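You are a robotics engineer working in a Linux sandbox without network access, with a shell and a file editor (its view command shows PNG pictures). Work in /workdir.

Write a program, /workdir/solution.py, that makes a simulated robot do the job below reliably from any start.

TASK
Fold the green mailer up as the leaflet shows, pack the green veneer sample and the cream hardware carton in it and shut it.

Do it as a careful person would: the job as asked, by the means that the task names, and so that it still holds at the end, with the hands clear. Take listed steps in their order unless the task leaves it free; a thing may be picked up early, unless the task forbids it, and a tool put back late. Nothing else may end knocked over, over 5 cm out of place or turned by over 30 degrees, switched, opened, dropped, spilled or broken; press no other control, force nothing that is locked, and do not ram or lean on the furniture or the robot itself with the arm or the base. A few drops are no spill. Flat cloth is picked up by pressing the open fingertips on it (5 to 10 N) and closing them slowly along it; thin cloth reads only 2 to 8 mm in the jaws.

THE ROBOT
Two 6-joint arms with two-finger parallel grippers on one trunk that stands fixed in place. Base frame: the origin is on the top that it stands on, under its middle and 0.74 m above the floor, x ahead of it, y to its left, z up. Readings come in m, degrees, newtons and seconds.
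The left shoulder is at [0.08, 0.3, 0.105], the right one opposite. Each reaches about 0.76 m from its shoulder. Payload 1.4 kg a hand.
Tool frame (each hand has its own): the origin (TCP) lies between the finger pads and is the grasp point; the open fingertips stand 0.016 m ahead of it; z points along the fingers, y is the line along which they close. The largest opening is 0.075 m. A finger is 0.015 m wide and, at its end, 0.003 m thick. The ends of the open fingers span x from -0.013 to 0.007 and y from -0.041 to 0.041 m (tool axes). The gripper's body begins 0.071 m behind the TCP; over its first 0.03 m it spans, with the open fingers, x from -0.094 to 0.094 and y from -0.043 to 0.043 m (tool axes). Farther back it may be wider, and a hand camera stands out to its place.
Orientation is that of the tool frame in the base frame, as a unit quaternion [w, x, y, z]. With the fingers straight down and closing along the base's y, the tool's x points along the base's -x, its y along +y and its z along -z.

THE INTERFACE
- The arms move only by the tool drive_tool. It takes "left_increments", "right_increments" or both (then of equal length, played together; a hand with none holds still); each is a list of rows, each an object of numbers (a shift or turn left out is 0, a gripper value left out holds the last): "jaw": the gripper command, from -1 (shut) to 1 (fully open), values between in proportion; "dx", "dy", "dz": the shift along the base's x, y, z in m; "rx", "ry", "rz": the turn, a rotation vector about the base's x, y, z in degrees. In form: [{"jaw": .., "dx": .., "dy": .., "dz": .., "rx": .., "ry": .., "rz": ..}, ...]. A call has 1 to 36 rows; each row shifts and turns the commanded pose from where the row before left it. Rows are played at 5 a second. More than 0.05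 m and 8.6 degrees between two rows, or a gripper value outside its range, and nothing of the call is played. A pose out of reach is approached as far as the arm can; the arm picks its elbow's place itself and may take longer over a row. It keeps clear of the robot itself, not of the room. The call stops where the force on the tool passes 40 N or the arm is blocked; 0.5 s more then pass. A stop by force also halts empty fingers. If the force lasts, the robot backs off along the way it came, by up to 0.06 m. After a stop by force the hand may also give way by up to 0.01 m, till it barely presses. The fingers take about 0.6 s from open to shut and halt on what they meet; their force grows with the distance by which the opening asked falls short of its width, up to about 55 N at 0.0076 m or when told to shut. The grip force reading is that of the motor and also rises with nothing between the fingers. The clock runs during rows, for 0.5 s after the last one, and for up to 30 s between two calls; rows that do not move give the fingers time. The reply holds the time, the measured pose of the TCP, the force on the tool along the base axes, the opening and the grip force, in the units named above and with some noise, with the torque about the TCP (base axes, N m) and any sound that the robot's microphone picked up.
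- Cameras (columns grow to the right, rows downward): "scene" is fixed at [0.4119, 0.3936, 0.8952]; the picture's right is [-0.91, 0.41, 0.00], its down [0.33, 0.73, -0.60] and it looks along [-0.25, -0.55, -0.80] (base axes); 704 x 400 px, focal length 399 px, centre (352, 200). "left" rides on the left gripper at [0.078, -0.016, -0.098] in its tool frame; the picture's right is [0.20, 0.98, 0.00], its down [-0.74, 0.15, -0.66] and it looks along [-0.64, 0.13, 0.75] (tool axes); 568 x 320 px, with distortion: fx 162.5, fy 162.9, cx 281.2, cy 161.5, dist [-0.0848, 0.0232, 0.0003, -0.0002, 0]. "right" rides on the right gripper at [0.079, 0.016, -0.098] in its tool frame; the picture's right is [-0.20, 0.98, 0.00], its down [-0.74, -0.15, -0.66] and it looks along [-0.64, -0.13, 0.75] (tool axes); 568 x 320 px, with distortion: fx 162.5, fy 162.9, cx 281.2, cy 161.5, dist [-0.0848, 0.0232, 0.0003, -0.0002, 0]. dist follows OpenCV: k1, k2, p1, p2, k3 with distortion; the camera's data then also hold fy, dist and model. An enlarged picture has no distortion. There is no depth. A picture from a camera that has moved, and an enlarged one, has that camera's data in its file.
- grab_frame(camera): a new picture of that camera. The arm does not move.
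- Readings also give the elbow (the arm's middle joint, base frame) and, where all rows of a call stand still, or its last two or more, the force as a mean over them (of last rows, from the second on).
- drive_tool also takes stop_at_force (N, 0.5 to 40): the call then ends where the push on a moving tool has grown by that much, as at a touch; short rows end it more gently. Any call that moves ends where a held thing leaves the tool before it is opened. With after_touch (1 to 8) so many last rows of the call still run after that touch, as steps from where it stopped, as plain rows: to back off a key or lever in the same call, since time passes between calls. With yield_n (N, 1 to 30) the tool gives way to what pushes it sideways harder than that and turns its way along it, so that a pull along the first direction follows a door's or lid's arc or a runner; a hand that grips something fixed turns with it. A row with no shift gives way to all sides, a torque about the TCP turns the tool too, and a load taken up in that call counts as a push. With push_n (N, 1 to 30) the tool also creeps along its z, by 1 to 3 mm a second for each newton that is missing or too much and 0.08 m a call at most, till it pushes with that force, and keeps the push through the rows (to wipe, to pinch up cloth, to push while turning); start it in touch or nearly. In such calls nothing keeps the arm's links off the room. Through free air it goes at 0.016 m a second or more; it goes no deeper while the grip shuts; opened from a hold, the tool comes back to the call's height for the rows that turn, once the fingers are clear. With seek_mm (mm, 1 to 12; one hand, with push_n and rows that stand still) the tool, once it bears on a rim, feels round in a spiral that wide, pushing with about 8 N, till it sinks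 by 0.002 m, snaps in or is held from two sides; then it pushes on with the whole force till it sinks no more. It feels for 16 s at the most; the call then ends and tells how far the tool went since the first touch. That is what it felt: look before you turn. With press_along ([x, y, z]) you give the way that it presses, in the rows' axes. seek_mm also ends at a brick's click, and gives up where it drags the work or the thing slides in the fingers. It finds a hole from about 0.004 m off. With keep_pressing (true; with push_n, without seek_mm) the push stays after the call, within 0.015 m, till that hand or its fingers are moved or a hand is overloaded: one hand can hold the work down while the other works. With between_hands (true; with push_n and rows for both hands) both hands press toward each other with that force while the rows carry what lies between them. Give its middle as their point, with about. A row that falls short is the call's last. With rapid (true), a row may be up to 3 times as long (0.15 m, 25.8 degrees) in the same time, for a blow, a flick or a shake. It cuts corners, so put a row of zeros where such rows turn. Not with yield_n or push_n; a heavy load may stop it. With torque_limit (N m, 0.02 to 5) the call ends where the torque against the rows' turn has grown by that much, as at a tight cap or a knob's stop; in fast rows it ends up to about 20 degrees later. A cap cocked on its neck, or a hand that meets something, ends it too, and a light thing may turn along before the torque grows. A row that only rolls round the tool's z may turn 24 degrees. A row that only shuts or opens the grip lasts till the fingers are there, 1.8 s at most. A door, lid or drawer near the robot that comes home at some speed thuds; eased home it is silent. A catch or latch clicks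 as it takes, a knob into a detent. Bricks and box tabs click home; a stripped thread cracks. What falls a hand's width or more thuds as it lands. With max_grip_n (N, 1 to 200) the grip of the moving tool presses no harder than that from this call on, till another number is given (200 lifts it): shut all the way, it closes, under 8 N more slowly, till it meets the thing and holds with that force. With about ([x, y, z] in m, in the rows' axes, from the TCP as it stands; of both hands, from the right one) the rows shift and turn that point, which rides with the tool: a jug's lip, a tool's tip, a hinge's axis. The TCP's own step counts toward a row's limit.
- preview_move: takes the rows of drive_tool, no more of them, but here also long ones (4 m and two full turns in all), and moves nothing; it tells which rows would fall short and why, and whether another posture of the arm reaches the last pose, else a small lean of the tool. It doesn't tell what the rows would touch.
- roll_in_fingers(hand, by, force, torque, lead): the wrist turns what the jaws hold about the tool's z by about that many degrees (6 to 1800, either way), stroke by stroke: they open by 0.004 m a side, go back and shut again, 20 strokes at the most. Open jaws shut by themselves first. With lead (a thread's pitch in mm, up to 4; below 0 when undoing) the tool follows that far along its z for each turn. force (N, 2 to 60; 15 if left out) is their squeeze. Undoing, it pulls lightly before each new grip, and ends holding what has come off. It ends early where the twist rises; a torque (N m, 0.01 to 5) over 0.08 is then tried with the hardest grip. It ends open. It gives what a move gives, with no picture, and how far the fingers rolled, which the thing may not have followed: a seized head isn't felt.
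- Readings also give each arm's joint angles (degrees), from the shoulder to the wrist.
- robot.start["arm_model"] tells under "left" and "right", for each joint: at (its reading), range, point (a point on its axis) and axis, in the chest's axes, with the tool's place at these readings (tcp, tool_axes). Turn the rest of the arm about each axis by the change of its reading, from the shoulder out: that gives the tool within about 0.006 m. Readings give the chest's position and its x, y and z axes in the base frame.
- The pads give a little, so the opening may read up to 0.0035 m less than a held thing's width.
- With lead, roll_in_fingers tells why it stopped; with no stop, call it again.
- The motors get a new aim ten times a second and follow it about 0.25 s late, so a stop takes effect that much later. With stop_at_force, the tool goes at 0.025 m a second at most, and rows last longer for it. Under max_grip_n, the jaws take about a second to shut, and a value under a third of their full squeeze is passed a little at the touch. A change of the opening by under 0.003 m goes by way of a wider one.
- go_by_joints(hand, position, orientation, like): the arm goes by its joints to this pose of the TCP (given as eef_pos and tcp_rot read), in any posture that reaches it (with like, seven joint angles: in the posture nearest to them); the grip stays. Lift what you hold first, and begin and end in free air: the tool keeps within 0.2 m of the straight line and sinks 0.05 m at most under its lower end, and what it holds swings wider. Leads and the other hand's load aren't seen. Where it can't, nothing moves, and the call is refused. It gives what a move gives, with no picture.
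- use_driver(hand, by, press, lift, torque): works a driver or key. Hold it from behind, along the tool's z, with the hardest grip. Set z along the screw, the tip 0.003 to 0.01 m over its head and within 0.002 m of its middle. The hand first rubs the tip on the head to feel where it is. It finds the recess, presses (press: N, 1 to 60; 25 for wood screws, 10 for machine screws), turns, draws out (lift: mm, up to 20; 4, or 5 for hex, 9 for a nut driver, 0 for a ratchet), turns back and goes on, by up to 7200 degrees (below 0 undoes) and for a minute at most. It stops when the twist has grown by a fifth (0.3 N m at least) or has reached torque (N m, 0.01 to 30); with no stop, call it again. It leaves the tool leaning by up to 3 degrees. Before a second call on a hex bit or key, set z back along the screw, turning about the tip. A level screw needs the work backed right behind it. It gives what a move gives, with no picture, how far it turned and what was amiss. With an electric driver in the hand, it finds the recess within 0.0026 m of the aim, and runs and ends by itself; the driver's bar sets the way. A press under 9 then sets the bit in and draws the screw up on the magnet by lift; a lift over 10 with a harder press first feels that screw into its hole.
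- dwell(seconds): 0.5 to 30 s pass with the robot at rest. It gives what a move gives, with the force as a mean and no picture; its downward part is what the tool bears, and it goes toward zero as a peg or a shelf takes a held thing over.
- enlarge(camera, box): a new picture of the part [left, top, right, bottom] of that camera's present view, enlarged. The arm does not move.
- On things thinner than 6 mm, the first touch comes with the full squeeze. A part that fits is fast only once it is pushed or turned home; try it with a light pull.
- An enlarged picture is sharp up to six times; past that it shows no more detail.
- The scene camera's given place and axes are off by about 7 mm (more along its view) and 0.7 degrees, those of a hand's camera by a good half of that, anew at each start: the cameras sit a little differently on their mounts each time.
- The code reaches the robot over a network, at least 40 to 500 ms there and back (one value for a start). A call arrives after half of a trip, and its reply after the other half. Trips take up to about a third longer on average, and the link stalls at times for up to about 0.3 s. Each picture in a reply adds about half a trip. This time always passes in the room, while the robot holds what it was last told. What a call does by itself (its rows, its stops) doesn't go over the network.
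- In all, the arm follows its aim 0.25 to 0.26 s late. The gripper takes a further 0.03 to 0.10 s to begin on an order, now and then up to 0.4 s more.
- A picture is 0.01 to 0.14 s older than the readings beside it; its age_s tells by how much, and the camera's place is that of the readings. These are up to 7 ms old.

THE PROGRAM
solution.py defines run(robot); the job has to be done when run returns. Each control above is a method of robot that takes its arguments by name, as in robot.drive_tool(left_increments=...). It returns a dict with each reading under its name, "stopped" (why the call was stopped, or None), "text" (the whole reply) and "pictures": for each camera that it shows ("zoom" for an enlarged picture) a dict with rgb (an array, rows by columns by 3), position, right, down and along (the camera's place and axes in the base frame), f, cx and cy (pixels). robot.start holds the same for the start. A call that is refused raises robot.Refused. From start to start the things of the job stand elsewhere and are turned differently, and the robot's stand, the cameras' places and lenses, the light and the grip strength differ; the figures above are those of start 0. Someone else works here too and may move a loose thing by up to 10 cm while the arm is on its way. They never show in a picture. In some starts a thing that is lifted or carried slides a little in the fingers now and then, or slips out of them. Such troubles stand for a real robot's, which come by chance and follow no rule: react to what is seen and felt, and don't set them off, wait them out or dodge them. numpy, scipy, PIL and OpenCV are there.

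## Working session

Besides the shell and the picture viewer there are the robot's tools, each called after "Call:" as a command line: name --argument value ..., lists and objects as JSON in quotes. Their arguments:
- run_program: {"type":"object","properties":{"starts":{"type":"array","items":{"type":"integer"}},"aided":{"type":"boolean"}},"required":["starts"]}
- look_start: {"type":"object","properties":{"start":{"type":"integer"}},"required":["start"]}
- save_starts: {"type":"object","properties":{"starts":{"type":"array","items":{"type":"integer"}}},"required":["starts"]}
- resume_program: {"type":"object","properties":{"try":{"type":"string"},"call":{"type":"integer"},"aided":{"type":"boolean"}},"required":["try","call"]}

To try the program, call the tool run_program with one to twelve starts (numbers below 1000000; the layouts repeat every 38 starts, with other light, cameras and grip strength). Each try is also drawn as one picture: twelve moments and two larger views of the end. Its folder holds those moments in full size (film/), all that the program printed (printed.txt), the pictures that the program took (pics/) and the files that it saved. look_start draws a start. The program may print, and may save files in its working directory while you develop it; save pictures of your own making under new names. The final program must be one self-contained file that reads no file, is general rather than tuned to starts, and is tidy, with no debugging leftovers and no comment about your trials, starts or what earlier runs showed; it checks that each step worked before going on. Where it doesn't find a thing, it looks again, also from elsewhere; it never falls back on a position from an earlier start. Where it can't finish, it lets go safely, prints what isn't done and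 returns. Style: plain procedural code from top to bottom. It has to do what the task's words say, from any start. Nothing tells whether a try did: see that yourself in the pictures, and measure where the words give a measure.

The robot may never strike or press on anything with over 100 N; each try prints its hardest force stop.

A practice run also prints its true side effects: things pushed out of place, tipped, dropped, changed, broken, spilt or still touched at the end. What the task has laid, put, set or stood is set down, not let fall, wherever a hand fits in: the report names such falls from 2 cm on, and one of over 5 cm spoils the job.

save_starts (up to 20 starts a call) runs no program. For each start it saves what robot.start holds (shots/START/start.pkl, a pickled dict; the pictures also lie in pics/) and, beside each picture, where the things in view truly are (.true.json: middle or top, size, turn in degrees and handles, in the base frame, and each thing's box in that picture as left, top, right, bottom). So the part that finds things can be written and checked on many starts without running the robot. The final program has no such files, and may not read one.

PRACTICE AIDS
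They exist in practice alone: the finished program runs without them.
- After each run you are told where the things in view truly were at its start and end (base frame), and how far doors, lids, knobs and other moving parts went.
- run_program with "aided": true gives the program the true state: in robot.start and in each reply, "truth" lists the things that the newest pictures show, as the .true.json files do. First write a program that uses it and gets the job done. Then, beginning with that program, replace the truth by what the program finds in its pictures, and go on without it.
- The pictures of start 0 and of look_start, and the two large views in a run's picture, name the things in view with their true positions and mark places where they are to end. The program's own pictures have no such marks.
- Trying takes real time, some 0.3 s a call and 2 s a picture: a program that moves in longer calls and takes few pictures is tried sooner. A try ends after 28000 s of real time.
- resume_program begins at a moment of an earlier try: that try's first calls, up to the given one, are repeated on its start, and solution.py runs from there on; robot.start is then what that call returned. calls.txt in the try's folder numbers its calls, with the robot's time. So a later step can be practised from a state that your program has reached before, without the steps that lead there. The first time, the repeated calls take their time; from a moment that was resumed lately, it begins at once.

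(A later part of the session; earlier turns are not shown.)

```bash
cd /workdir && ls && wc -l src/* dev/*.py && cat src/1_arm.py src/2_box.py
```

```text
dev
lg
mk
mo
pics
rs
runs
shots
solution.py
src
start0
tmp
   174 src/1_arm.py
   109 src/2_box.py
   181 src/3_move.py
   215 src/4_see.py
    71 src/4b_find.py
   187 src/5_folds.py
    60 src/6_steps.py
    20 dev/base0.py
    86 dev/base1.py
    40 dev/base2.py
    14 dev/body.py
     1 dev/cal26.py
    31 dev/e1.py
    38 dev/e10.py
    48 dev/e11.py
    19 dev/e12.py
    17 dev/e2.py
    21 dev/e3.py
    27 dev/e4.py
    20 dev/e5.py
    28 dev/e6.py
    27 dev/e7.py
    30 dev/e8.py
    28 dev/e9.py
    43 dev/h.py
    19 dev/insist.py
    37 dev/kin.py
    21 dev/lib.py
    36 dev/mock.py
   205 dev/model.py
    20 dev/mont.py
    47 dev/opt.py
     2 dev/res.py
    93 dev/x.py
    27 dev/x1.py
    17 dev/x2.py
    17 dev/x2b.py
    18 dev/x3.py
    15 dev/x4.py
     8 dev/x5.py
    15 dev/x6_lid.py
  2132 total
"""Fold the green mailer, pack the veneer sample and the hardware carton in it and shut it.

Lengths are in metres and angles in degrees. The mailer's own axes are u (along the front wall),
v (toward the lid) and z; a name that ends in + or - is the panel on that side of u.
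"""
import re
from itertools import product

import cv2
import numpy as np
from scipy.spatial.transform import Rotation

X, Y, Z = np.eye(3)
SIDE = {'left': 1.0, 'right': -1.0}
OTHER = {'left': 'right', 'right': 'left'}
STATE = {}


class Trouble(Exception):
    """A step could not be done."""


# ---------------------------------------------------------------- the arms

JOINT_LOW = np.array([-148, -88, 24, -88, 2, -118.])
JOINT_HIGH = np.array([173, 118, 175, 88, 178, 118.])
MOTOR_GIVE = np.degrees(1 / np.array([80, 80, 80, 10, 10, 10.]))    # degrees per N m
LINK_GIVE = np.array([0.06, 0.06, 0.04, 0.58, 0.7, 0.7])            # the same, unseen by the motors
TIP = np.array([-0.001, 0, 0.015])
OPEN = 0.075
# An arm's errors: six joint offsets, the camera's shift and turn, the foot's shift and tilt.
ERROR_GUESS = np.r_[np.zeros(16), -1.0]
ERROR_SPREAD = np.r_[1.2, 0.8, 0.8, 2.5, 2.5, 2.5, [0.004] * 3, [0.35] * 3, 0.012, 0.004, 0.003, 0.4, 0.6]


def sin(deg):
    return np.sin(np.radians(deg))


def cos(deg):
    return np.cos(np.radians(deg))


def unit(v):
    return v / np.linalg.norm(v, axis=-1, keepdims=True)


def rot(axis, deg):
    K = np.cross(np.eye(3), unit(np.asarray(axis, float)))
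    deg = np.asarray(deg, float)[..., None, None]
    return np.eye(3) + sin(deg) * K + (1 - cos(deg)) * (K @ K)


def turn_of(vector):
    return Rotation.from_rotvec(vector, degrees=True).as_matrix()


def turn_between(R0, R1):
    return Rotation.from_matrix(R1 @ np.swapaxes(R0, -1, -2)).as_rotvec(degrees=True)


def foot_of(hand):
    return np.array([0.06, 0.3 * SIDE[hand], 0.105])


def forward(hand, q):
    """The TCP's place and axes, and each joint's place and axis, for one or many postures."""
    s, q = SIDE[hand], np.moveaxis(np.asarray(q, float), -1, 0)
    swing = rot(Z, -s * q[0])
    pitch = swing @ rot(Y, q[1] + q[2] + q[3] - 180)
    lean = pitch @ rot(X, s * (q[4] - 90))
    R = lean @ rot(Z, s * q[5]) * [-1, 1, -1]
    shoulder = foot_of(hand) + swing @ [0.02, 0, 0]
    elbow = shoulder + swing @ rot(Y, q[1]) @ [0, 0, 0.264]
    wrist = elbow + swing @ rot(Y, q[1] + q[2] - 90) @ [0.245, 0, 0.06]
    knuckle = wrist + pitch @ [0, 0, -0.074]
    places = np.stack([shoulder - swing @ [0.02, 0, 0], shoulder, elbow, wrist, knuckle, knuckle], -2)
    axes = np.stack([-s * swing @ Z, swing @ Y, swing @ Y, swing @ Y, s * pitch @ X, s * lean @ Z], -2)
    return knuckle + R @ [0.044, 0, 0.1663], R, places, axes


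def inverse(hand, p, R):
    """The joint angles for a pose of the TCP; out of reach, the elbow's falls below its range."""
    s = SIDE[hand]
    w = p - R @ [0.044, 0, 0.1663] - foot_of(hand)
    swing = np.arctan2(w[..., 1], w[..., 0])
    M = rot(Z, -np.degrees(swing)) @ R * [-1, 1, -1]
    pitch = np.arctan2(M[..., 0, 2], M[..., 2, 2])
    lean = np.arcsin(np.clip(-M[..., 1, 2], -1, 1))
    roll = np.arctan2(M[..., 1, 0], M[..., 1, 1])
    r = np.hypot(w[..., 0], w[..., 1]) - 0.02 + 0.074 * np.sin(pitch)
    z = w[..., 2] + 0.074 * np.cos(pitch)
    upper, fore = 0.264, np.hypot(0.245, 0.06)
    c = (r * r + z * z - upper ** 2 - fore ** 2) / (2 * upper * fore)
    bend = np.arccos(np.clip(c, -1, 1))
    shoulder = np.arctan2(r, z) - np.arctan2(fore * np.sin(bend), upper + fore * np.cos(bend))
    elbow = bend + np.arctan2(0.06, 0.245)
    return np.degrees(np.stack([-s * swing, shoulder, elbow - np.maximum(c - 1, 0),
                                pitch - shoulder - elbow + np.pi, np.pi / 2 + s * lean, s * roll], -1))


def joint_room(q):
    return np.minimum(q - JOINT_LOW, JOINT_HIGH - q).min(-1)


def joint_torques(places, axes, point, force):
    return (np.cross(point[..., None, :] - places, force[..., None, :]) * axes).sum(-1)


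def sag(hand, q):
    """How far the arm's weight bends each joint beyond its reading."""
    p, R, places, axes = forward(hand, q)
    loads = ((1.4, places[..., 1:3, :].mean(-2)), (1.0, places[..., 2:4, :].mean(-2)),
             (0.45, places[..., 4, :] + 0.04 * SIDE[hand] * axes[..., 4, :]),
             (0.4, p + R @ [-0.044, 0, -0.16]), (0.7, p + R @ [-0.035, 0, -0.09]))
    return LINK_GIVE * sum(joint_torques(places, axes, middle, -9.8 * mass * Z) * (np.arange(6) <= link + 1)
                           for link, (mass, middle) in enumerate(loads))


def true_forward(hand, q):
    """Like forward, from the joints' readings to where the arm really is."""
    error, foot = STATE['error'][hand], foot_of(hand)
    tilt, shift = turn_of([*error[15:], 0]), foot + error[12:15]
    p, R, places, axes = forward(hand, q + error[:6] + sag(hand, q))
    return (p - foot) @ tilt.T + shift, tilt @ R, (places - foot) @ tilt.T + shift, axes @ tilt.T


def true_inverse(hand, p, R):
    error, foot = STATE['error'][hand], foot_of(hand)
    tilt = turn_of([*error[15:], 0])
    q = inverse(hand, (p - foot - error[12:15]) @ tilt + foot, tilt.T @ R) - error[:6]
    return q - sag(hand, q)


def read_pose(hand):
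    w, *xyz = STATE['reading'][hand + '_tcp_rot']
    return np.array(STATE['reading'][hand + '_eef_pos'], float), Rotation.from_quat([*xyz, w]).as_matrix()


def joints(hand):
    return inverse(hand, *read_pose(hand))


def opening(hand):
    return STATE['reading'][hand + '_width']


def with_radii(middles, radii):
    return np.concatenate([middles, np.broadcast_to(np.array(radii)[:, None], middles.shape[:-1] + (1,))], -1)


def tool_balls(hand, p, R, width):
    """Balls (x, y, z, radius) that cover the two fingers (4 each), the gripper's body and its camera."""
    w, s = width / 2 + 0.003, SIDE[hand]
    finger = np.array([[-0.002, w, 0.009, 0.007], [-0.011, w, -0.010, 0.018],
                       [-0.02, w, -0.04, 0.027], [-0.068, w, -0.05, 0.027]])
    tool = np.vstack([finger, finger * [1, -1, 1, 1],
                      [[-0.025, 0, -0.085, 0.048], [-0.06, 0, -0.085, 0.048], [-0.044, 0, -0.13, 0.04],
                       [-0.044, 0, -0.166, 0.045], [0.015, 0, -0.13, 0.02], [0.05, -0.01 * s, -0.122, 0.02],
                       [0.083, -0.016 * s, -0.106, 0.024]]])
    return with_radii(p[..., None, :] + tool[:, :3] @ np.swapaxes(R, -1, -2), tool[:, 3])


def arm_balls(hand, q, width):
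    """Balls that cover the hand (the first 15), the upper arm (6) and the forearm."""
    p, R, places, axes = true_forward(hand, q)
    shoulder, elbow, wrist, knuckle = (places[..., j, :] for j in (1, 2, 3, 4))
    bend = elbow + 0.057 * (wrist - elbow) + 0.231 * np.cross(wrist - elbow, axes[..., 2, :])
    links = [shoulder + (elbow - shoulder) * t for t in np.linspace(0, 1, 6)]
    links += [bend + (wrist - bend) * t for t in np.linspace(0.2, 1, 5)] + [knuckle + 0.065 * SIDE[hand] * axes[..., 4, :]]
    radii = [0.065] + [0.045] * 4 + [0.058] + [0.045] * 5 + [0.048]
    return np.concatenate([tool_balls(hand, p, R, width), with_radii(np.stack(links, -2), radii)], -2)


# ---------------------------------------------------------------- the mailer and what stands round it

CARD = 0.003
POST = np.array([[0, 0, z, 0.05 if z < 0.1 else 0.028] for z in np.arange(0.02, 0.9, 0.03)])


def make_panels():
    """The flat blank: for each panel its parent, a point on its hinge, the hinge's axis and its outline."""
    def strip(u, v0, v1):
        return [(-u, v0), (u, v0), (u, v1), (-u, v1)]
    tuck = [(-82, 227), (82, 227), (82, 260.3), (79.2, 270.8), (71.5, 278.5), (61, 281.3),
            (-61, 281.3), (-71.5, 278.5), (-79.2, 270.8), (-82, 260.3)]
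    ear = [(95.2, 59.6), (143.5, 59.6), (147, 63.2), (147, 99.6), (122, 113.4), (95.2, 115.2)]
    wing = [(87.3, 120.3), (95.6, 121.4), (102, 124), (111, 130), (121, 140.3), (129.5, 152),
            (138, 166.3), (138, 201.8), (87.3, 220.2)]
    table = [('base', None, (0, 0), (1, 0), strip(98.3, -56.5, 56.5)),
             ('front', 'base', (0, -56.5), (-1, 0), strip(95.2, -117.3, -56.5)),
             ('back', 'base', (0, 56.5), (1, 0), strip(95.2, 56.5, 117.5)),
             ('lid', 'back', (0, 117.5), (1, 0), strip(87.3, 117.5, 227)),
             ('tuck', 'lid', (0, 227), (1, 0), tuck)]
    for s, tag in ((1, '+'), (-1, '-')):
        for name, parent, outline in (
                ('outer', 'base', [(98.3, -57.6), (159.7, -57.6), (159.7, 57.6), (98.3, 57.6)]),
                ('top', 'outer' + tag, [(159.7, -53.6), (166.2, -53.6), (166.2, 53.6), (159.7, 53.6)]),
                ('inner', 'top' + tag, [(166.2, -53.3), (224.8, -50.6), (224.8, 50.6), (166.2, 53.3)]),
                ('front ear', 'front', [(u, -v) for u, v in ear[::-1]]),
                ('back ear', 'back', ear), ('wing', 'lid', wing)):
            hinge = min(u for u, v in outline)
            table.append((name + tag, parent, (s * hinge, 0), (0, -s), [(s * u, v) for u, v in outline][::s]))
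    panels = {}
    for name, parent, hinge, axis, outline in table:
        outline = np.array(outline) / 1000
        normals = unit(np.roll(outline, -1, 0) - outline) @ [[0, -1], [1, 0]]
        panels[name] = dict(parent=parent, hinge=np.array([*hinge, 1.5]) / 1000, axis=np.array([*axis, 0.]),
                            outline=outline, normals=normals, limits=(normals * outline).sum(1))
    return panels


PANELS = make_panels()
NAMES = list(PANELS)
FLAT = dict({name: 0.0 for name in NAMES[1:]}, x=0.0, y=0.0, yaw=0.0)


def panel_frames(box):
    """Where each panel is: the turn and shift from the flat blank's axes to the base frame."""
    frames = {'base': (rot(Z, box['yaw']), np.array([box['x'], box['y'], 0]))}
    for name in NAMES[1:]:
        panel = PANELS[name]
        R, t = frames[panel['parent']]
        turn = rot(panel['axis'], box[name])
        frames[name] = (R @ turn, t + R @ (panel['hinge'] - turn @ panel['hinge']))
    return frames


def beyond_outline(name, points):
    return (points[..., :2] @ PANELS[name]['normals'].T - PANELS[name]['limits']).max(-1)


def card_distance(frames, points, names=NAMES):
    distance = np.inf
    for name in names:
        flat = (points - frames[name][1]) @ frames[name][0]
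        distance = np.minimum(distance, np.hypot(np.maximum(beyond_outline(name, flat), 0), flat[..., 2] - CARD / 2))
    return distance - CARD / 2


def ball_gap(balls, others):
    """The least gap between each set of balls and the others."""
    c, o = balls[..., :3], others[:, :3]
    squares = (c * c).sum(-1)[..., None] - 2 * c @ o.T + (o * o).sum(-1)
    return (np.sqrt(np.maximum(squares, 0)) - balls[..., 3:] - others[:, 3]).min((-1, -2), initial=1)


def from_leaflet(points):
    """The points along the leaflet's foot edge, behind that edge and above the table."""
    x, y, yaw = STATE['leaflet']
    return np.moveaxis((points - [x, y, 0]) @ rot(Z, yaw), -1, 0)


def leaflet_distance(points):
    """The distance to the leaflet and to the wall behind it."""
    a, b, z = from_leaflet(points)
    beyond = np.array([z * cos(63) - b * sin(63), abs(a) - 0.21, z - 0.265])
    return np.minimum(np.hypot(np.maximum(beyond[::2].max(0), 0), np.maximum(beyond[1], 0)) + np.minimum(beyond.max(0), 0), 0.28 - b)


def on_table(points):
    """How far the points lie within the part of the table that is sure to be there; the leaflet stands at its back middle."""
    a, b, _ = from_leaflet(points)
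    return np.min([0.53 - abs(a), b + 0.47 - 0.06 * abs(a), 0.15 - b], 0)


def arm_room(hand, q, width, box=None, other=None):
    """The least gap between the arm and itself, the post, the things, and if given the mailer and the other arm."""
    balls = arm_balls(hand, q, width)
    c, r = balls[..., :3], balls[..., 3]
    own = np.linalg.norm(c[..., :15, None, :] - c[..., None, 15:20, :], axis=-1)
    foot = [[*foot_of(hand)[:2], 0.03, 0.045]]
    gaps = [(own - r[..., :15, None] - r[..., None, 15:20]).min((-1, -2)) + 0.01,
            ball_gap(balls[..., :15, :], np.array(foot)),
            ball_gap(np.delete(balls, 15, -2), np.vstack([POST, STATE['obstacles']])),
            (c[..., 2] - r)[..., 10:].min(-1), (leaflet_distance(c) - r).min(-1) - 0.008]
    if box is not None:
        gaps += [np.delete(card_distance(panel_frames(box), c) - r, 15, -1).min(-1), (c[..., 2] - r).min(-1) - 0.012]
    if other is not None:
        gaps.append(ball_gap(balls, other) - 0.005)
    return np.min(gaps, 0)
```

```bash
cd /workdir && cat src/3_move.py src/5_folds.py src/6_steps.py
```

```text
# ---------------------------------------------------------------- moving

def tool_axes(along, camera_side):
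    """The tool's axes from the way its fingers point and the side that its camera is on."""
    z = unit(np.asarray(along, float))
    x = unit(camera_side - z * (z @ camera_side))
    return np.column_stack([x, np.cross(z, x), z])


def leaning(to_u, to_v, camera):
    """The axes of a tool that points down, its camera at that heading, with its body leant over."""
    return turn_of([-to_v, to_u, 0]) @ tool_axes(-Z, rot(Z, camera)[:, 0])


def step(point, R, width, finger=0, force=(0, 0, 0), pace=0.03):
    """A waypoint with the fingertips' middle, or the tip of finger 1 or -1, at the point, pressing with the force."""
    at = TIP + finger * width / 2 * Y
    return dict(p=np.asarray(point, float) - R @ at, R=R, width=width, at=at, force=np.asarray(force, float), pace=pace)


def backed_off(way, distance, direction=None):
    """The waypoint drawn back along the fingers, or moved in the given direction, without its force."""
    direction = -way['R'][:, 2] if direction is None else direction
    return dict(way, p=way['p'] + distance * direction, force=np.zeros(3))


def placed(ways, R, t):
    return [dict(way, p=t + R @ way['p'], R=R @ way['R'], force=R @ way['force']) for way in ways]


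def on_box(ways, box):
    return placed(ways, rot(Z, box['yaw']), np.array([box['x'], box['y'], 0]))


def mirrored(ways, side):
    """The waypoints for the mailer's + side, turned into those for the given side."""
    M = np.array([side, 1, 1.])
    return [dict(way, p=way['p'] * M, R=M[:, None] * way['R'] * [1, side, 1], at=way['at'] * [1, side, 1],
                 force=way['force'] * M) for way in ways]


def between(a, b, share):
    way = {key: a[key] + (b[key] - a[key]) * share for key in ('p', 'width', 'at', 'force', 'pace')}
    return dict(way, R=turn_of(turn_between(a['R'], b['R']) * share) @ a['R'])


def postures(hand, ways):
    """The joint commands for the waypoints: the soft joints are aimed past them to make the force."""
    p, R, at, force = (np.array([way[key] for way in ways]) for key in ('p', 'R', 'at', 'force'))
    q = true_inverse(hand, p, R)
    places, axes = true_forward(hand, q)[2:]
    torques = joint_torques(places, axes, p + np.einsum('nij,nj->ni', R, at), force)
    return q + (MOTOR_GIVE + LINK_GIVE) * torques


def take_pose(hand):
    """Take the pose where the hand stands as the one last commanded."""
    STATE['command'][hand] = joints(hand)
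    p, R = true_forward(hand, joints(hand))[:2]
    STATE['way'][hand] = step(p + R @ TIP, R, opening(hand))


def settle(hand):
    """Command the hand's pose outright, so that the next shifts start from a known pose."""
    p, R = forward(hand, STATE['command'][hand])[:2]
    x, y, z, w = Rotation.from_matrix(R).as_quat()
    STATE['reading'] = STATE['robot'].go_by_joints(hand=hand, position=p.tolist(), orientation=[w, x, y, z],
                                                   like=np.insert(STATE['command'][hand], 2, 0).tolist())


def rows_for(hand, q, widths):
    p, R = forward(hand, np.vstack([STATE['command'][hand], q]))[:2]
    numbers = np.c_[np.diff(p, axis=0), turn_between(R[:-1], R[1:]), np.clip(np.array(widths) / OPEN * 2 - 1, -1, 1)]
    return [dict(zip(('dx', 'dy', 'dz', 'rx', 'ry', 'rz', 'jaw'), row)) for row in numbers.tolist()]


def play(tracks, **options):
    """Send each hand's postures and openings, one a row. Card that gives way in the jaws does not end the move."""
    for hand, (q, widths) in tracks.items():
        if joint_room(q[-1]) < 0 or joint_room(q).min() < min(0, joint_room(STATE['command'][hand])) - 0.5:
            raise Trouble('the %s arm cannot reach a pose' % hand)
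    done, count = 0, len(q)
    while done < count:
        rows = {hand + '_increments': rows_for(hand, q[done:done + 36], widths[done:done + 36]) for hand, (q, widths) in tracks.items()}
        reply = STATE['reading'] = STATE['robot'].drive_tool(**rows, **options)
        STATE['clicks'] += reply['text'].count('click')
        gave_way = re.search(r'row (\d+).*held thing left', reply['stopped'] or '')
        if reply['stopped'] and not gave_way or 'out of reach' in reply['text']:
            for hand in tracks:
                take_pose(hand)
            raise Trouble('a move was cut short (%s)' % (reply['stopped'] or 'out of reach'))
        done = min(count, done + (int(gave_way[1]) if gave_way else 36))
        for hand, (q, widths) in tracks.items():
            STATE['command'][hand] = q[done - 1]
        if gave_way:
            for hand in SIDE:
                settle(hand)


def move_hands(paths, rest=0, **options):
    """Take the hands through their waypoints together, on straight lines."""
    fine = {hand: [STATE['way'][hand]] for hand in paths}
    for goals in zip(*paths.values()):
        legs = [(hand, fine[hand][-1], goal) for hand, goal in zip(paths, goals)]
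        count = max(max(np.linalg.norm(b['p'] - a['p']), np.linalg.norm(turn_between(a['R'], b['R'])) / 250,
                        abs(b['width'] - a['width'])) / b['pace'] + np.linalg.norm(b['force'] - a['force']) / 5
                    for _, a, b in legs)
        for hand, a, b in legs:
            fine[hand] += [between(a, b, share) for share in np.linspace(0, 1, int(count + 0.99) + 1)[1:-1]] + [b]
    fine = {hand: ways[1:] + ways[-1:] * rest for hand, ways in fine.items()}
    play({hand: (postures(hand, ways), [way['width'] for way in ways]) for hand, ways in fine.items()}, **options)
    for hand, ways in fine.items():
        STATE['way'][hand] = ways[-1]


def move(hand, ways, rest=0, **options):
    move_hands({hand: ways}, rest, **options)


def route(hand, goal, width):
    """Postures that lead through free air to the goal, or None."""
    start, other = STATE['command'][hand], arm_balls(OTHER[hand], joints(OTHER[hand]), OPEN)

    def room(q):
        return arm_room(hand, q, width, STATE['box'], other)
    first, last = np.minimum(room(np.array([start, goal])) - 0.002, 0.02)

    def free(q):
        away = [abs(q - end).max(-1) * 0.0006 for end in (start, goal)]
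        return (room(q) > np.minimum(0.02, np.minimum(first + away[0], last + away[1]))).all(0)
    if free(np.linspace(start, goal, 50)):
        return [start, goal]
    rng = np.random.default_rng(0)
    for spread in (10, 15, 20, 25, 30, 40, 50):
        ends = np.linspace(start, goal, 9)[rng.integers(0, 4, (150, 2)) + [0, 5]]
        bends = np.clip(ends + spread * (rng.normal(size=(150, 1, 6)) + 0.5 * rng.normal(size=ends.shape)),
                        JOINT_LOW + 4, JOINT_HIGH - 4)
        tries = np.concatenate([0 * bends[:, :1] + start, bends, 0 * bends[:, :1] + goal], 1)
        for count in (2, 7):
            tries = tries[free(np.linspace(tries[:, :-1], tries[:, 1:], count)).all(1)]
        for corners in tries[np.argsort(abs(np.diff(tries, axis=1)).max(2).sum(1))]:
            if free(np.linspace(corners[:-1], corners[1:], 40)).all():
                return list(corners)
    return None


def travel(hand, way):
    """Go through free air to the waypoint."""
    corners = route(hand, postures(hand, [way])[0], max(way['width'], opening(hand)))
    if corners is None:
        raise Trouble('the %s arm finds no free way' % hand)
    q = np.vstack([np.linspace(a, b, 100) for a, b in zip(corners, corners[1:])])
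    p, R = forward(hand, q)[:2]
    effort = np.max([np.linalg.norm(np.diff(p, axis=0), axis=1) / 0.04, abs(np.diff(q, axis=0)).max(1) / 9,
                     np.linalg.norm(turn_between(R[:-1], R[1:]), axis=1) / 8], 0)
    effort = np.r_[0, np.cumsum(effort)]
    marks = np.linspace(0, effort[-1], int(effort[-1]) + 2)[1:]
    q = np.column_stack([np.interp(marks, effort, column) for column in q.T])
    play({hand: (q, [STATE['way'][hand]['width']] * (len(q) // 3) + [way['width']] * (len(q) - len(q) // 3))})
    STATE['way'][hand] = way


def visit(hand, ways, **options):
    travel(hand, ways[0])
    move(hand, ways[1:], **options)


def let_go(hand):
    """Open the fingers a little and draw them back."""
    take_pose(hand)
    way = dict(STATE['way'][hand], width=min(OPEN, opening(hand) + 0.02))
    for distance in (0.07, 0.04, 0.02, 0):
        away = backed_off(way, distance, unit(Z - 2 * way['R'][:, 2]))
        if joint_room(postures(hand, [away])[0]) > 0:
            return move(hand, [way, way, away])


def pause(seconds):
    STATE['reading'] = STATE['robot'].dwell(seconds=seconds)


# ---------------------------------------------------------------- the hands' paths, in the mailer's axes

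def tipped(out, camera_side, angle):
    return tool_axes(out * sin(angle) - Z * cos(angle), camera_side)


def pinch_lift_path(hinge, out, reach, camera_side, top):
    """One finger presses beside the hinge, the other nips the flap's edge, and the hand tips over and back."""
    def axes(angle):
        return tipped(out, camera_side, angle)
    outer, wide = np.sign(axes(0)[:, 1] @ out), min(OPEN, reach + 0.014)
    beside = hinge + out * (reach + 0.005)
    heel = beside - wide * out + CARD * Z
    ways = [step(beside + 0.06 * Z, axes(-6), wide, outer),
            step(beside + 0.008 * Z, axes(-6), wide, outer, pace=0.02),
            step(beside, axes(-6), wide, outer, -4 * Z, pace=0.004),
            step((beside + heel) / 2, axes(-3.5), wide, 0, -16 * Z)]
    for share in (0.25, 0.5, 0.75, 1, 1):
        width = wide - share * 0.005
        way = step(heel + out * width / 2 * (1 - 0.6 * share) - 0.001 * Z, axes(share - 3.5), width, -0.6 * share * outer, -18 * Z)
        ways.append(dict(way, width=wide - 0.016 * share))
    for angle, press in [(a, 18) for a in np.r_[0, np.linspace(4, top, int(top / 7.4) + 1)]] + [(top, 6), (12, 5)]:
        way = step(heel + 0.003 * sin(angle) * Z, axes(angle), wide - 0.005 - 0.003 * sin(angle), -outer, -press * Z, 0.016)
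        ways.append(dict(way, width=wide - 0.022))
    return ways + [step(heel + 0.004 * Z, axes(5), OPEN, -outer), step(heel + 0.07 * Z, axes(0), OPEN, -outer)]


def grip(u, v, heading, side, width=0):
    """The fingertips either side of the flat card at (u, v), pointing along the heading, the camera to one side."""
    along = rot(Z, heading)[:, 0]
    return step([u, v, CARD / 2], tool_axes(along, side * np.cross(Z, along)), width, pace=0.02)


def on_panel(way, name, box, **changes):
    return placed([way], *panel_frames(dict(box, **changes))[name])[0]


def press_path():
    """Shut fingers come down on the bottom, from over the front wall's + end."""
    press = step([0.03, -0.025, CARD + 0.002], on_panel(grip(0, 0, 112, -1), 'front', FLAT, front=65)['R'], 0, 0, -16 * Z, 0.01)
    return [dict(backed_off(press, 0.08), pace=0.03), dict(backed_off(press, 0.018, Z), pace=0.02), backed_off(press, 0.002, Z), press, press]


def front_hold(wall=90, lift=0, width=0, press=0):
    """The grip on the front wall's + half."""
    way = backed_off(on_panel(grip(0.04, -0.08, 125, -1, width), 'front', FLAT, front=wall), lift, Z)
    return dict(way, force=-press * Z, at=(PANELS['front']['hinge'] + 0.04 * X - way['p']) @ way['R'])


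def wing_catch():
    """The open jaws come in from the side and take the + wing of the lifted blank, then sink with it."""
    catch = backed_off(on_panel(grip(0.105, 0.16, 197, 1, OPEN), 'wing+', FLAT, **{'wing+': 28}), 0.038, Z)
    return [backed_off(catch, 0.08, X), catch, dict(catch, width=0),
            on_panel(grip(0.105, 0.17, 197, 1), 'wing+', FLAT, back=18, **{'wing+': 25})]


def back_path():
    """With the + wing loose between the jaws, the hand folds the back wall over and lets it come back."""
    ways = []
    for wall, wing, heading, push in ((20, 25, 197, 0), (45, 20, 197, 1.5), (70, 12, 197, 1.5), (95, 5, 202, 1.5), (118, 0, 212, 1.5),
                                      (128, 0, 220, 2), (128, 0, 220, 2), (95, 5, 205, 0), (57, 8, 197, 0)):
        R = grip(0, 0, heading, 1)['R']
        ways.append(on_panel(step([0.1, 0.173, 0], R, 0.03, -np.sign(R[2, 1]), push * Z, 0.02), 'wing+', FLAT, back=wall, **{'wing+': wing}))
    return ways + [backed_off(ways[-1], 0.07)]


def sweep(tips, first, last, force):
    """Shut fingers go behind a + flap and push it round through the tips (u, v, z, flap's angle), leaning as they go."""
    tips, first, last = np.array(tips, float), np.array(first), np.array(last)
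    ways = [step(tip[:3] / 1000, leaning(*first + (last - first) * tip[3] / tips[-1, 3]), 0, 0,
                 force * (tip[3] > 0) * np.array([-sin(tip[3]), -np.sign(tips[0, 1]) * cos(tip[3]), 0]), 0.02) for tip in tips]
    return [backed_off(ways[0], 0.04)] + ways + [ways[-1], backed_off(ways[4], 0), backed_off(ways[3], 0.012, X), backed_off(ways[3], 0.06)]


def ear_path(wall):
    if wall == 'front':
        return sweep([(128, -79, 38, 0), (131, -65, 38, 0), (131, -47, 38, 30), (121, -30, 38, 60), (103, -21, 38, 90),
                      (87, -20, 38, 120)], (17, 9, 7), (38, -17, -3), 1.5)
    return sweep([(128, 98, 16, 0), (131, 82, 16, 0), (132, 58, 24, 30), (124, 40, 30, 60), (103, 31, 35, 90),
                  (82, 32, 36, 120)], (41, 6, -112), (56, -22, -129), 1.5)


def wing_path():
    """A stroke at the + wing's edge breaks its crease; a second one brings it round, and the jaws nip it flat on the lid."""
    def astride(u, v, width, push=0):
        return step([u / 1000, v / 1000, 0.122], leaning(45, 0, 180), width / 1000, -1, -push * X, 0.02)
    first = [under_flap((150, 84, 120), 45), under_flap((126, 78, 110), 45)] + [under_flap((124, 24, 110), 45, (-1, -3, 0))] * 2
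    second = [under_flap((155, 35, 120), 45), under_flap((140, 84, 120), 45), under_flap((112, 80, 118), 45),
              under_flap((111, 35, 118), 45, (-1.3, -2.7, 0)), under_flap((101, 22, 120), 45, (-2.7, -1.3, 0))]
    return first + second + [astride(102, 24, 54, 2), astride(80, 26, 52, 3), astride(60, 33, 42, 2)] + [
        astride(62, 56, 0)] * 3 + [astride(62, 40, 34), astride(130, 40, 34)]


def ear_hold(name, wall, ear=85, width=0, press=0):
    """The grip on the front or back wall's + ear."""
    way = grip(0.124, 0.09, -147, 1, width) if name == 'back' else grip(0.124, -0.088, 107, 1, width)
    way = on_panel(way, name + ' ear+', FLAT, **{name: wall, name + ' ear+': ear})
    return dict(way, force=-press * Z, at=(PANELS[name]['hinge'] + 0.09 * X - way['p']) @ way['R'])


def under_flap(tip, lean, push=(0, 0, 0)):
    return step(np.array(tip) / 1000, leaning(lean, 0, -175), 0, 0, push, 0.02)


def span(first, second, lean, push=(0, 0, 0), pace=0.015):
    """The fingertips at two points (in mm), the first one pushing, with the hand leant away from its camera."""
    first, second = np.array([first, second]) / 1000
    y = unit(first - second)
    return step(first, rot(y, lean) @ tool_axes(y * y[2] - Z, np.cross(Z, y)), np.linalg.norm(first - second), 1, push, pace)


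def side_path():
    return [under_flap((245, -32, 70), 35), under_flap((242, -32, 20), 35), under_flap((202, -32, 20), 37), under_flap((190, -25, 42), 45),
            under_flap((163, -15, 68), 48, (-0.7, 0, 0.7)), under_flap((134, -8, 82), 45, (-1.2, 0, 0.5)),
            span((107, -6, 88), (112, -72, 60), 38, (-2, 0, 0)),
            span((81, -6, 84), (86, -62, 52), 33, (-2, 0, -4)),
            span((72, -6, 72), (82, -61, 44), 28, (-1.5, 0, -4.5)),
            span((71, -6, 59), (84, -61, 37), 22, (-1.5, 0, -4.5)),
            span((71, -12, 58), (100, -68, 36), 16, (-1.5, 0, -4.5)),
            span((71, -20, 58), (120, -52, 32), -5, (-1.5, 0, -4.5)),
            span((71, -24, 57), (103, -24, 37), -20, (-1, 0, -4.5)),
            span((69, -24, 45), (101, -24, 32), -20, (0, 0, -4)),
            span((71, -18, 28), (102, -18, 22), -18, (0, 0, -3)),
            span((72, -12, 14), (102, -12, 11), -15, (0, 0, -3)),
            span((72, -12, 14), (101, -12, 11), -15),
            step([0.095, -0.012, 0.011], leaning(2, -15, -90), 0, pace=0.012)]


def flap_path():
    """The fingers push the + side flap past upright, so that it stays clear of the ears."""
    return side_path()[4:6] + [under_flap((107, -8, 72), 45, (-1.5, 0, 0))] + [under_flap((80, -8, 58), 45, (-2, 0, 0))] * 2 + [
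        under_flap((150, -8, 58), 45), under_flap((200, -8, 90), 45)]


def seat_path():
    """The jaws right the front wall and slide down it, till a finger's side presses the + double wall home."""
    def astride(wall, height, width, press=0):
        way = on_panel(grip(0.038, -0.055 - height, 145, -1, width), 'front', FLAT, front=wall)
        return dict(way, force=-press * Z, at=([0.08, -0.05, 0.06] - way['p']) @ way['R'])
    return [backed_off(astride(86, 0.048, 0.03), 0.06), astride(86, 0.048, 0.03)] + [astride(86, 0.046, 0.004)] * 2 + [
        astride(95, 0.046, 0.004), astride(95, 0.044, 0.004, 5)] + [astride(95, 0.037, 0.004, 22)] * 3 + [
        astride(88, 0.042, 0.03), astride(88, 0.05, 0.03)]


def in_front(v, z, lean, push_v=0, push_z=0, out=35):
    """Shut fingers on the mailer's middle line (mm), leant out to the + side and by lean toward the lid."""
    axes = rot(X, -lean) @ leaning(out + max(0, z - 120) / 5, 0, 0)
    return step(np.array([5, v, z]) / 1000, axes, 0, 0, (0, push_v, push_z), 0.015)


def lid_path():
    """The fingers go behind the straight tuck flap and stroke the lid down, which keeps the mailer from tipping."""
    return [in_front(100, 235, 0), in_front(95, 218, 0)] + [
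        in_front(58 - r * sin(a) + 5 * cos(a), 62.5 + r * cos(a) + 5 * sin(a), -a / 6, sin(a) - cos(a), -sin(a) - cos(a))
        for a, r in ((0, 154), (15, 143), (30, 133), (45, 126), (60, 122), (75, 120), (90, 120))]


def backer(push=0):
    return step([0, 0.062, 0.042], leaning(35, 20, 0), 0, 0, -push * Y, 0.015)


def on_tuck(lid, tuck, lever, push, along=0):
    """The fingertips on the tuck flap, that far from its hinge (mm), pushing square to it and along it."""
    a, b = lid + 90, lid + tuck + 90
    v = 56.5 + 109.5 * cos(a) + lever * cos(b) + 4.5 * sin(b)
    z = 62.5 + 109.5 * sin(a) + lever * sin(b) - 4.5 * cos(b)
    return in_front(v, z, -10 - tuck / 7, -push * sin(b) - along * cos(b), push * cos(b) - along * sin(b), 18)


def crease_path():
    """The fingers bend the tuck flap over the front wall, slip round its edge and push that up and in."""
    return [on_tuck(88, 0, 44, 2, 1), on_tuck(88, 20, 44, 4.5, 1.5), on_tuck(88, 45, 45, 4.7)] + [
        in_front(v, z, -6, push, 0, 18) for v, z, push in (
            (-92, 10, 3.3), (-84, 12, 4.7), (-74, 32, 4.7), (-68, 62, 4.2), (-60, 76, 4), (-48, 78, 4), (-40, 78, 4))]


def tuck_path(lid, tuck):
    """The fingers push the creased tuck flap in over the front wall and take it down."""
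    return [on_tuck(*numbers) for numbers in (
        (lid, tuck, 38, 0), (lid + 4, 80, 38, 1.5), (56, 95, 38, 2.5), (55, 106, 38, 3.3), (56, 114, 38, 4), (61, 114, 38, 4), (68, 110, 38, 3.5, -1))]


def shut_path():
    return [in_front(*numbers, out=18) for numbers in ((-72, 72, -25), (-70, 125, -20), (-34, 125, -15), (-38, 95, -15, 0, -4),
                                                       (-42, 64, -15, 0, -8), (-42, 66, -15), (-42, 120, -15))]


# ---------------------------------------------------------------- the steps

def hand_room(ways, box, names):
    """The least gap between a hand, fingertips aside, and the named panels."""
    hand = 'left'
    return min((card_distance(panel_frames(box), balls[:, :3], names) - balls[:, 3]).min()
               for balls in (tool_balls(hand, way['p'], way['R'], way['width']) for way in ways))


def slide(poses):
    """Press on the mailer's bottom and slide it through the poses, as far as one stroke goes."""
    box, best = STATE['box'], (-1, None, None)
    raised = [name for name in NAMES if sum(box.get(n, 0) for n in ancestors(name)) > 10]
    for turn in range(0, 360, 15):
        press = step(CARD * Z, tool_axes(-Z, rot(Z, turn)[:, 0]), OPEN, force=-8 * Z, pace=0.025)
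        ways = [on_box([press], pose)[0] for pose in poses]
        if raised and hand_room(ways[:1], box, raised) < 0.006:
            continue
        for hand in SIDE:
            q = postures(hand, [backed_off(way, 0.04) for way in ways])
            room = np.minimum.accumulate(np.minimum(joint_room(q) - 4, 1000 * arm_room(hand, q, OPEN) - 5))
            count = (room > 0).sum()
            if count and count + min(room[count - 1], 20) / 40 > best[0]:
                best = (count + min(room[count - 1], 20) / 40, hand, ways[:count])
    _, hand, ways = best
    if hand is None:
        raise Trouble('no hand reaches the mailer')
    visit(hand, [backed_off(ways[0], 0.04), backed_off(ways[0], 0.008), dict(ways[0], pace=0.004)] + ways
          + [ways[-1], backed_off(ways[-1], 0), backed_off(ways[-1], 0.04)])
    STATE['box'] = dict(box, **{key: poses[len(ways) - 1][key] for key in ('x', 'y', 'yaw')})
    return hand, len(ways)


def poses_through(*places):
    rows = [np.array(places[:1], float)]
    for a, b in zip(np.array(places, float), np.array(places[1:], float)):
        rows.append(np.linspace(a, b, 2 + int(max(np.linalg.norm((b - a)[:2]) / 0.02, abs(b - a)[2] / 6)))[1:])
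    return [dict(x=x, y=y, yaw=yaw) for x, y, yaw in np.vstack(rows)]


def carry(poses):
    """Take the mailer by its front wall and slide it through the poses, as far as one stroke goes."""
    box, best = STATE['box'], (0, None, None)
    for hand, side, lean, wall in product(SIDE, (1, -1), (-25, 0, 25), (70, 90, 105)):
        hold = on_panel(grip(0, -0.078, 90 + lean, side), 'front', FLAT, front=wall)
        ways = [on_box([hold], pose)[0] for pose in poses]
        q = np.array([postures(hand, [backed_off(way, distance) for way in ways]) for distance in (0, 0.06)])
        room = np.minimum.accumulate(np.minimum(joint_room(q) - 3, 1000 * arm_room(hand, q, OPEN) - 8).min(0))
        count = (room > 0).sum()
        if count and count + min(room[count - 1], 20) / 40 > best[0]:
            best = (count + min(room[count - 1], 20) / 40, hand, ways[:count])
    _, hand, ways = best
    if hand is None:
        raise Trouble('no hand reaches the front wall')
    first, last = dict(ways[0], width=OPEN), dict(ways[-1], width=OPEN)
    visit(hand, [backed_off(first, 0.06), first] + ways[:1] * 4 + ways + [last, last, backed_off(last, 0.06)], max_grip_n=200)
    STATE['box'] = dict(box, **poses[len(ways) - 1])
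    return hand, len(ways)
```

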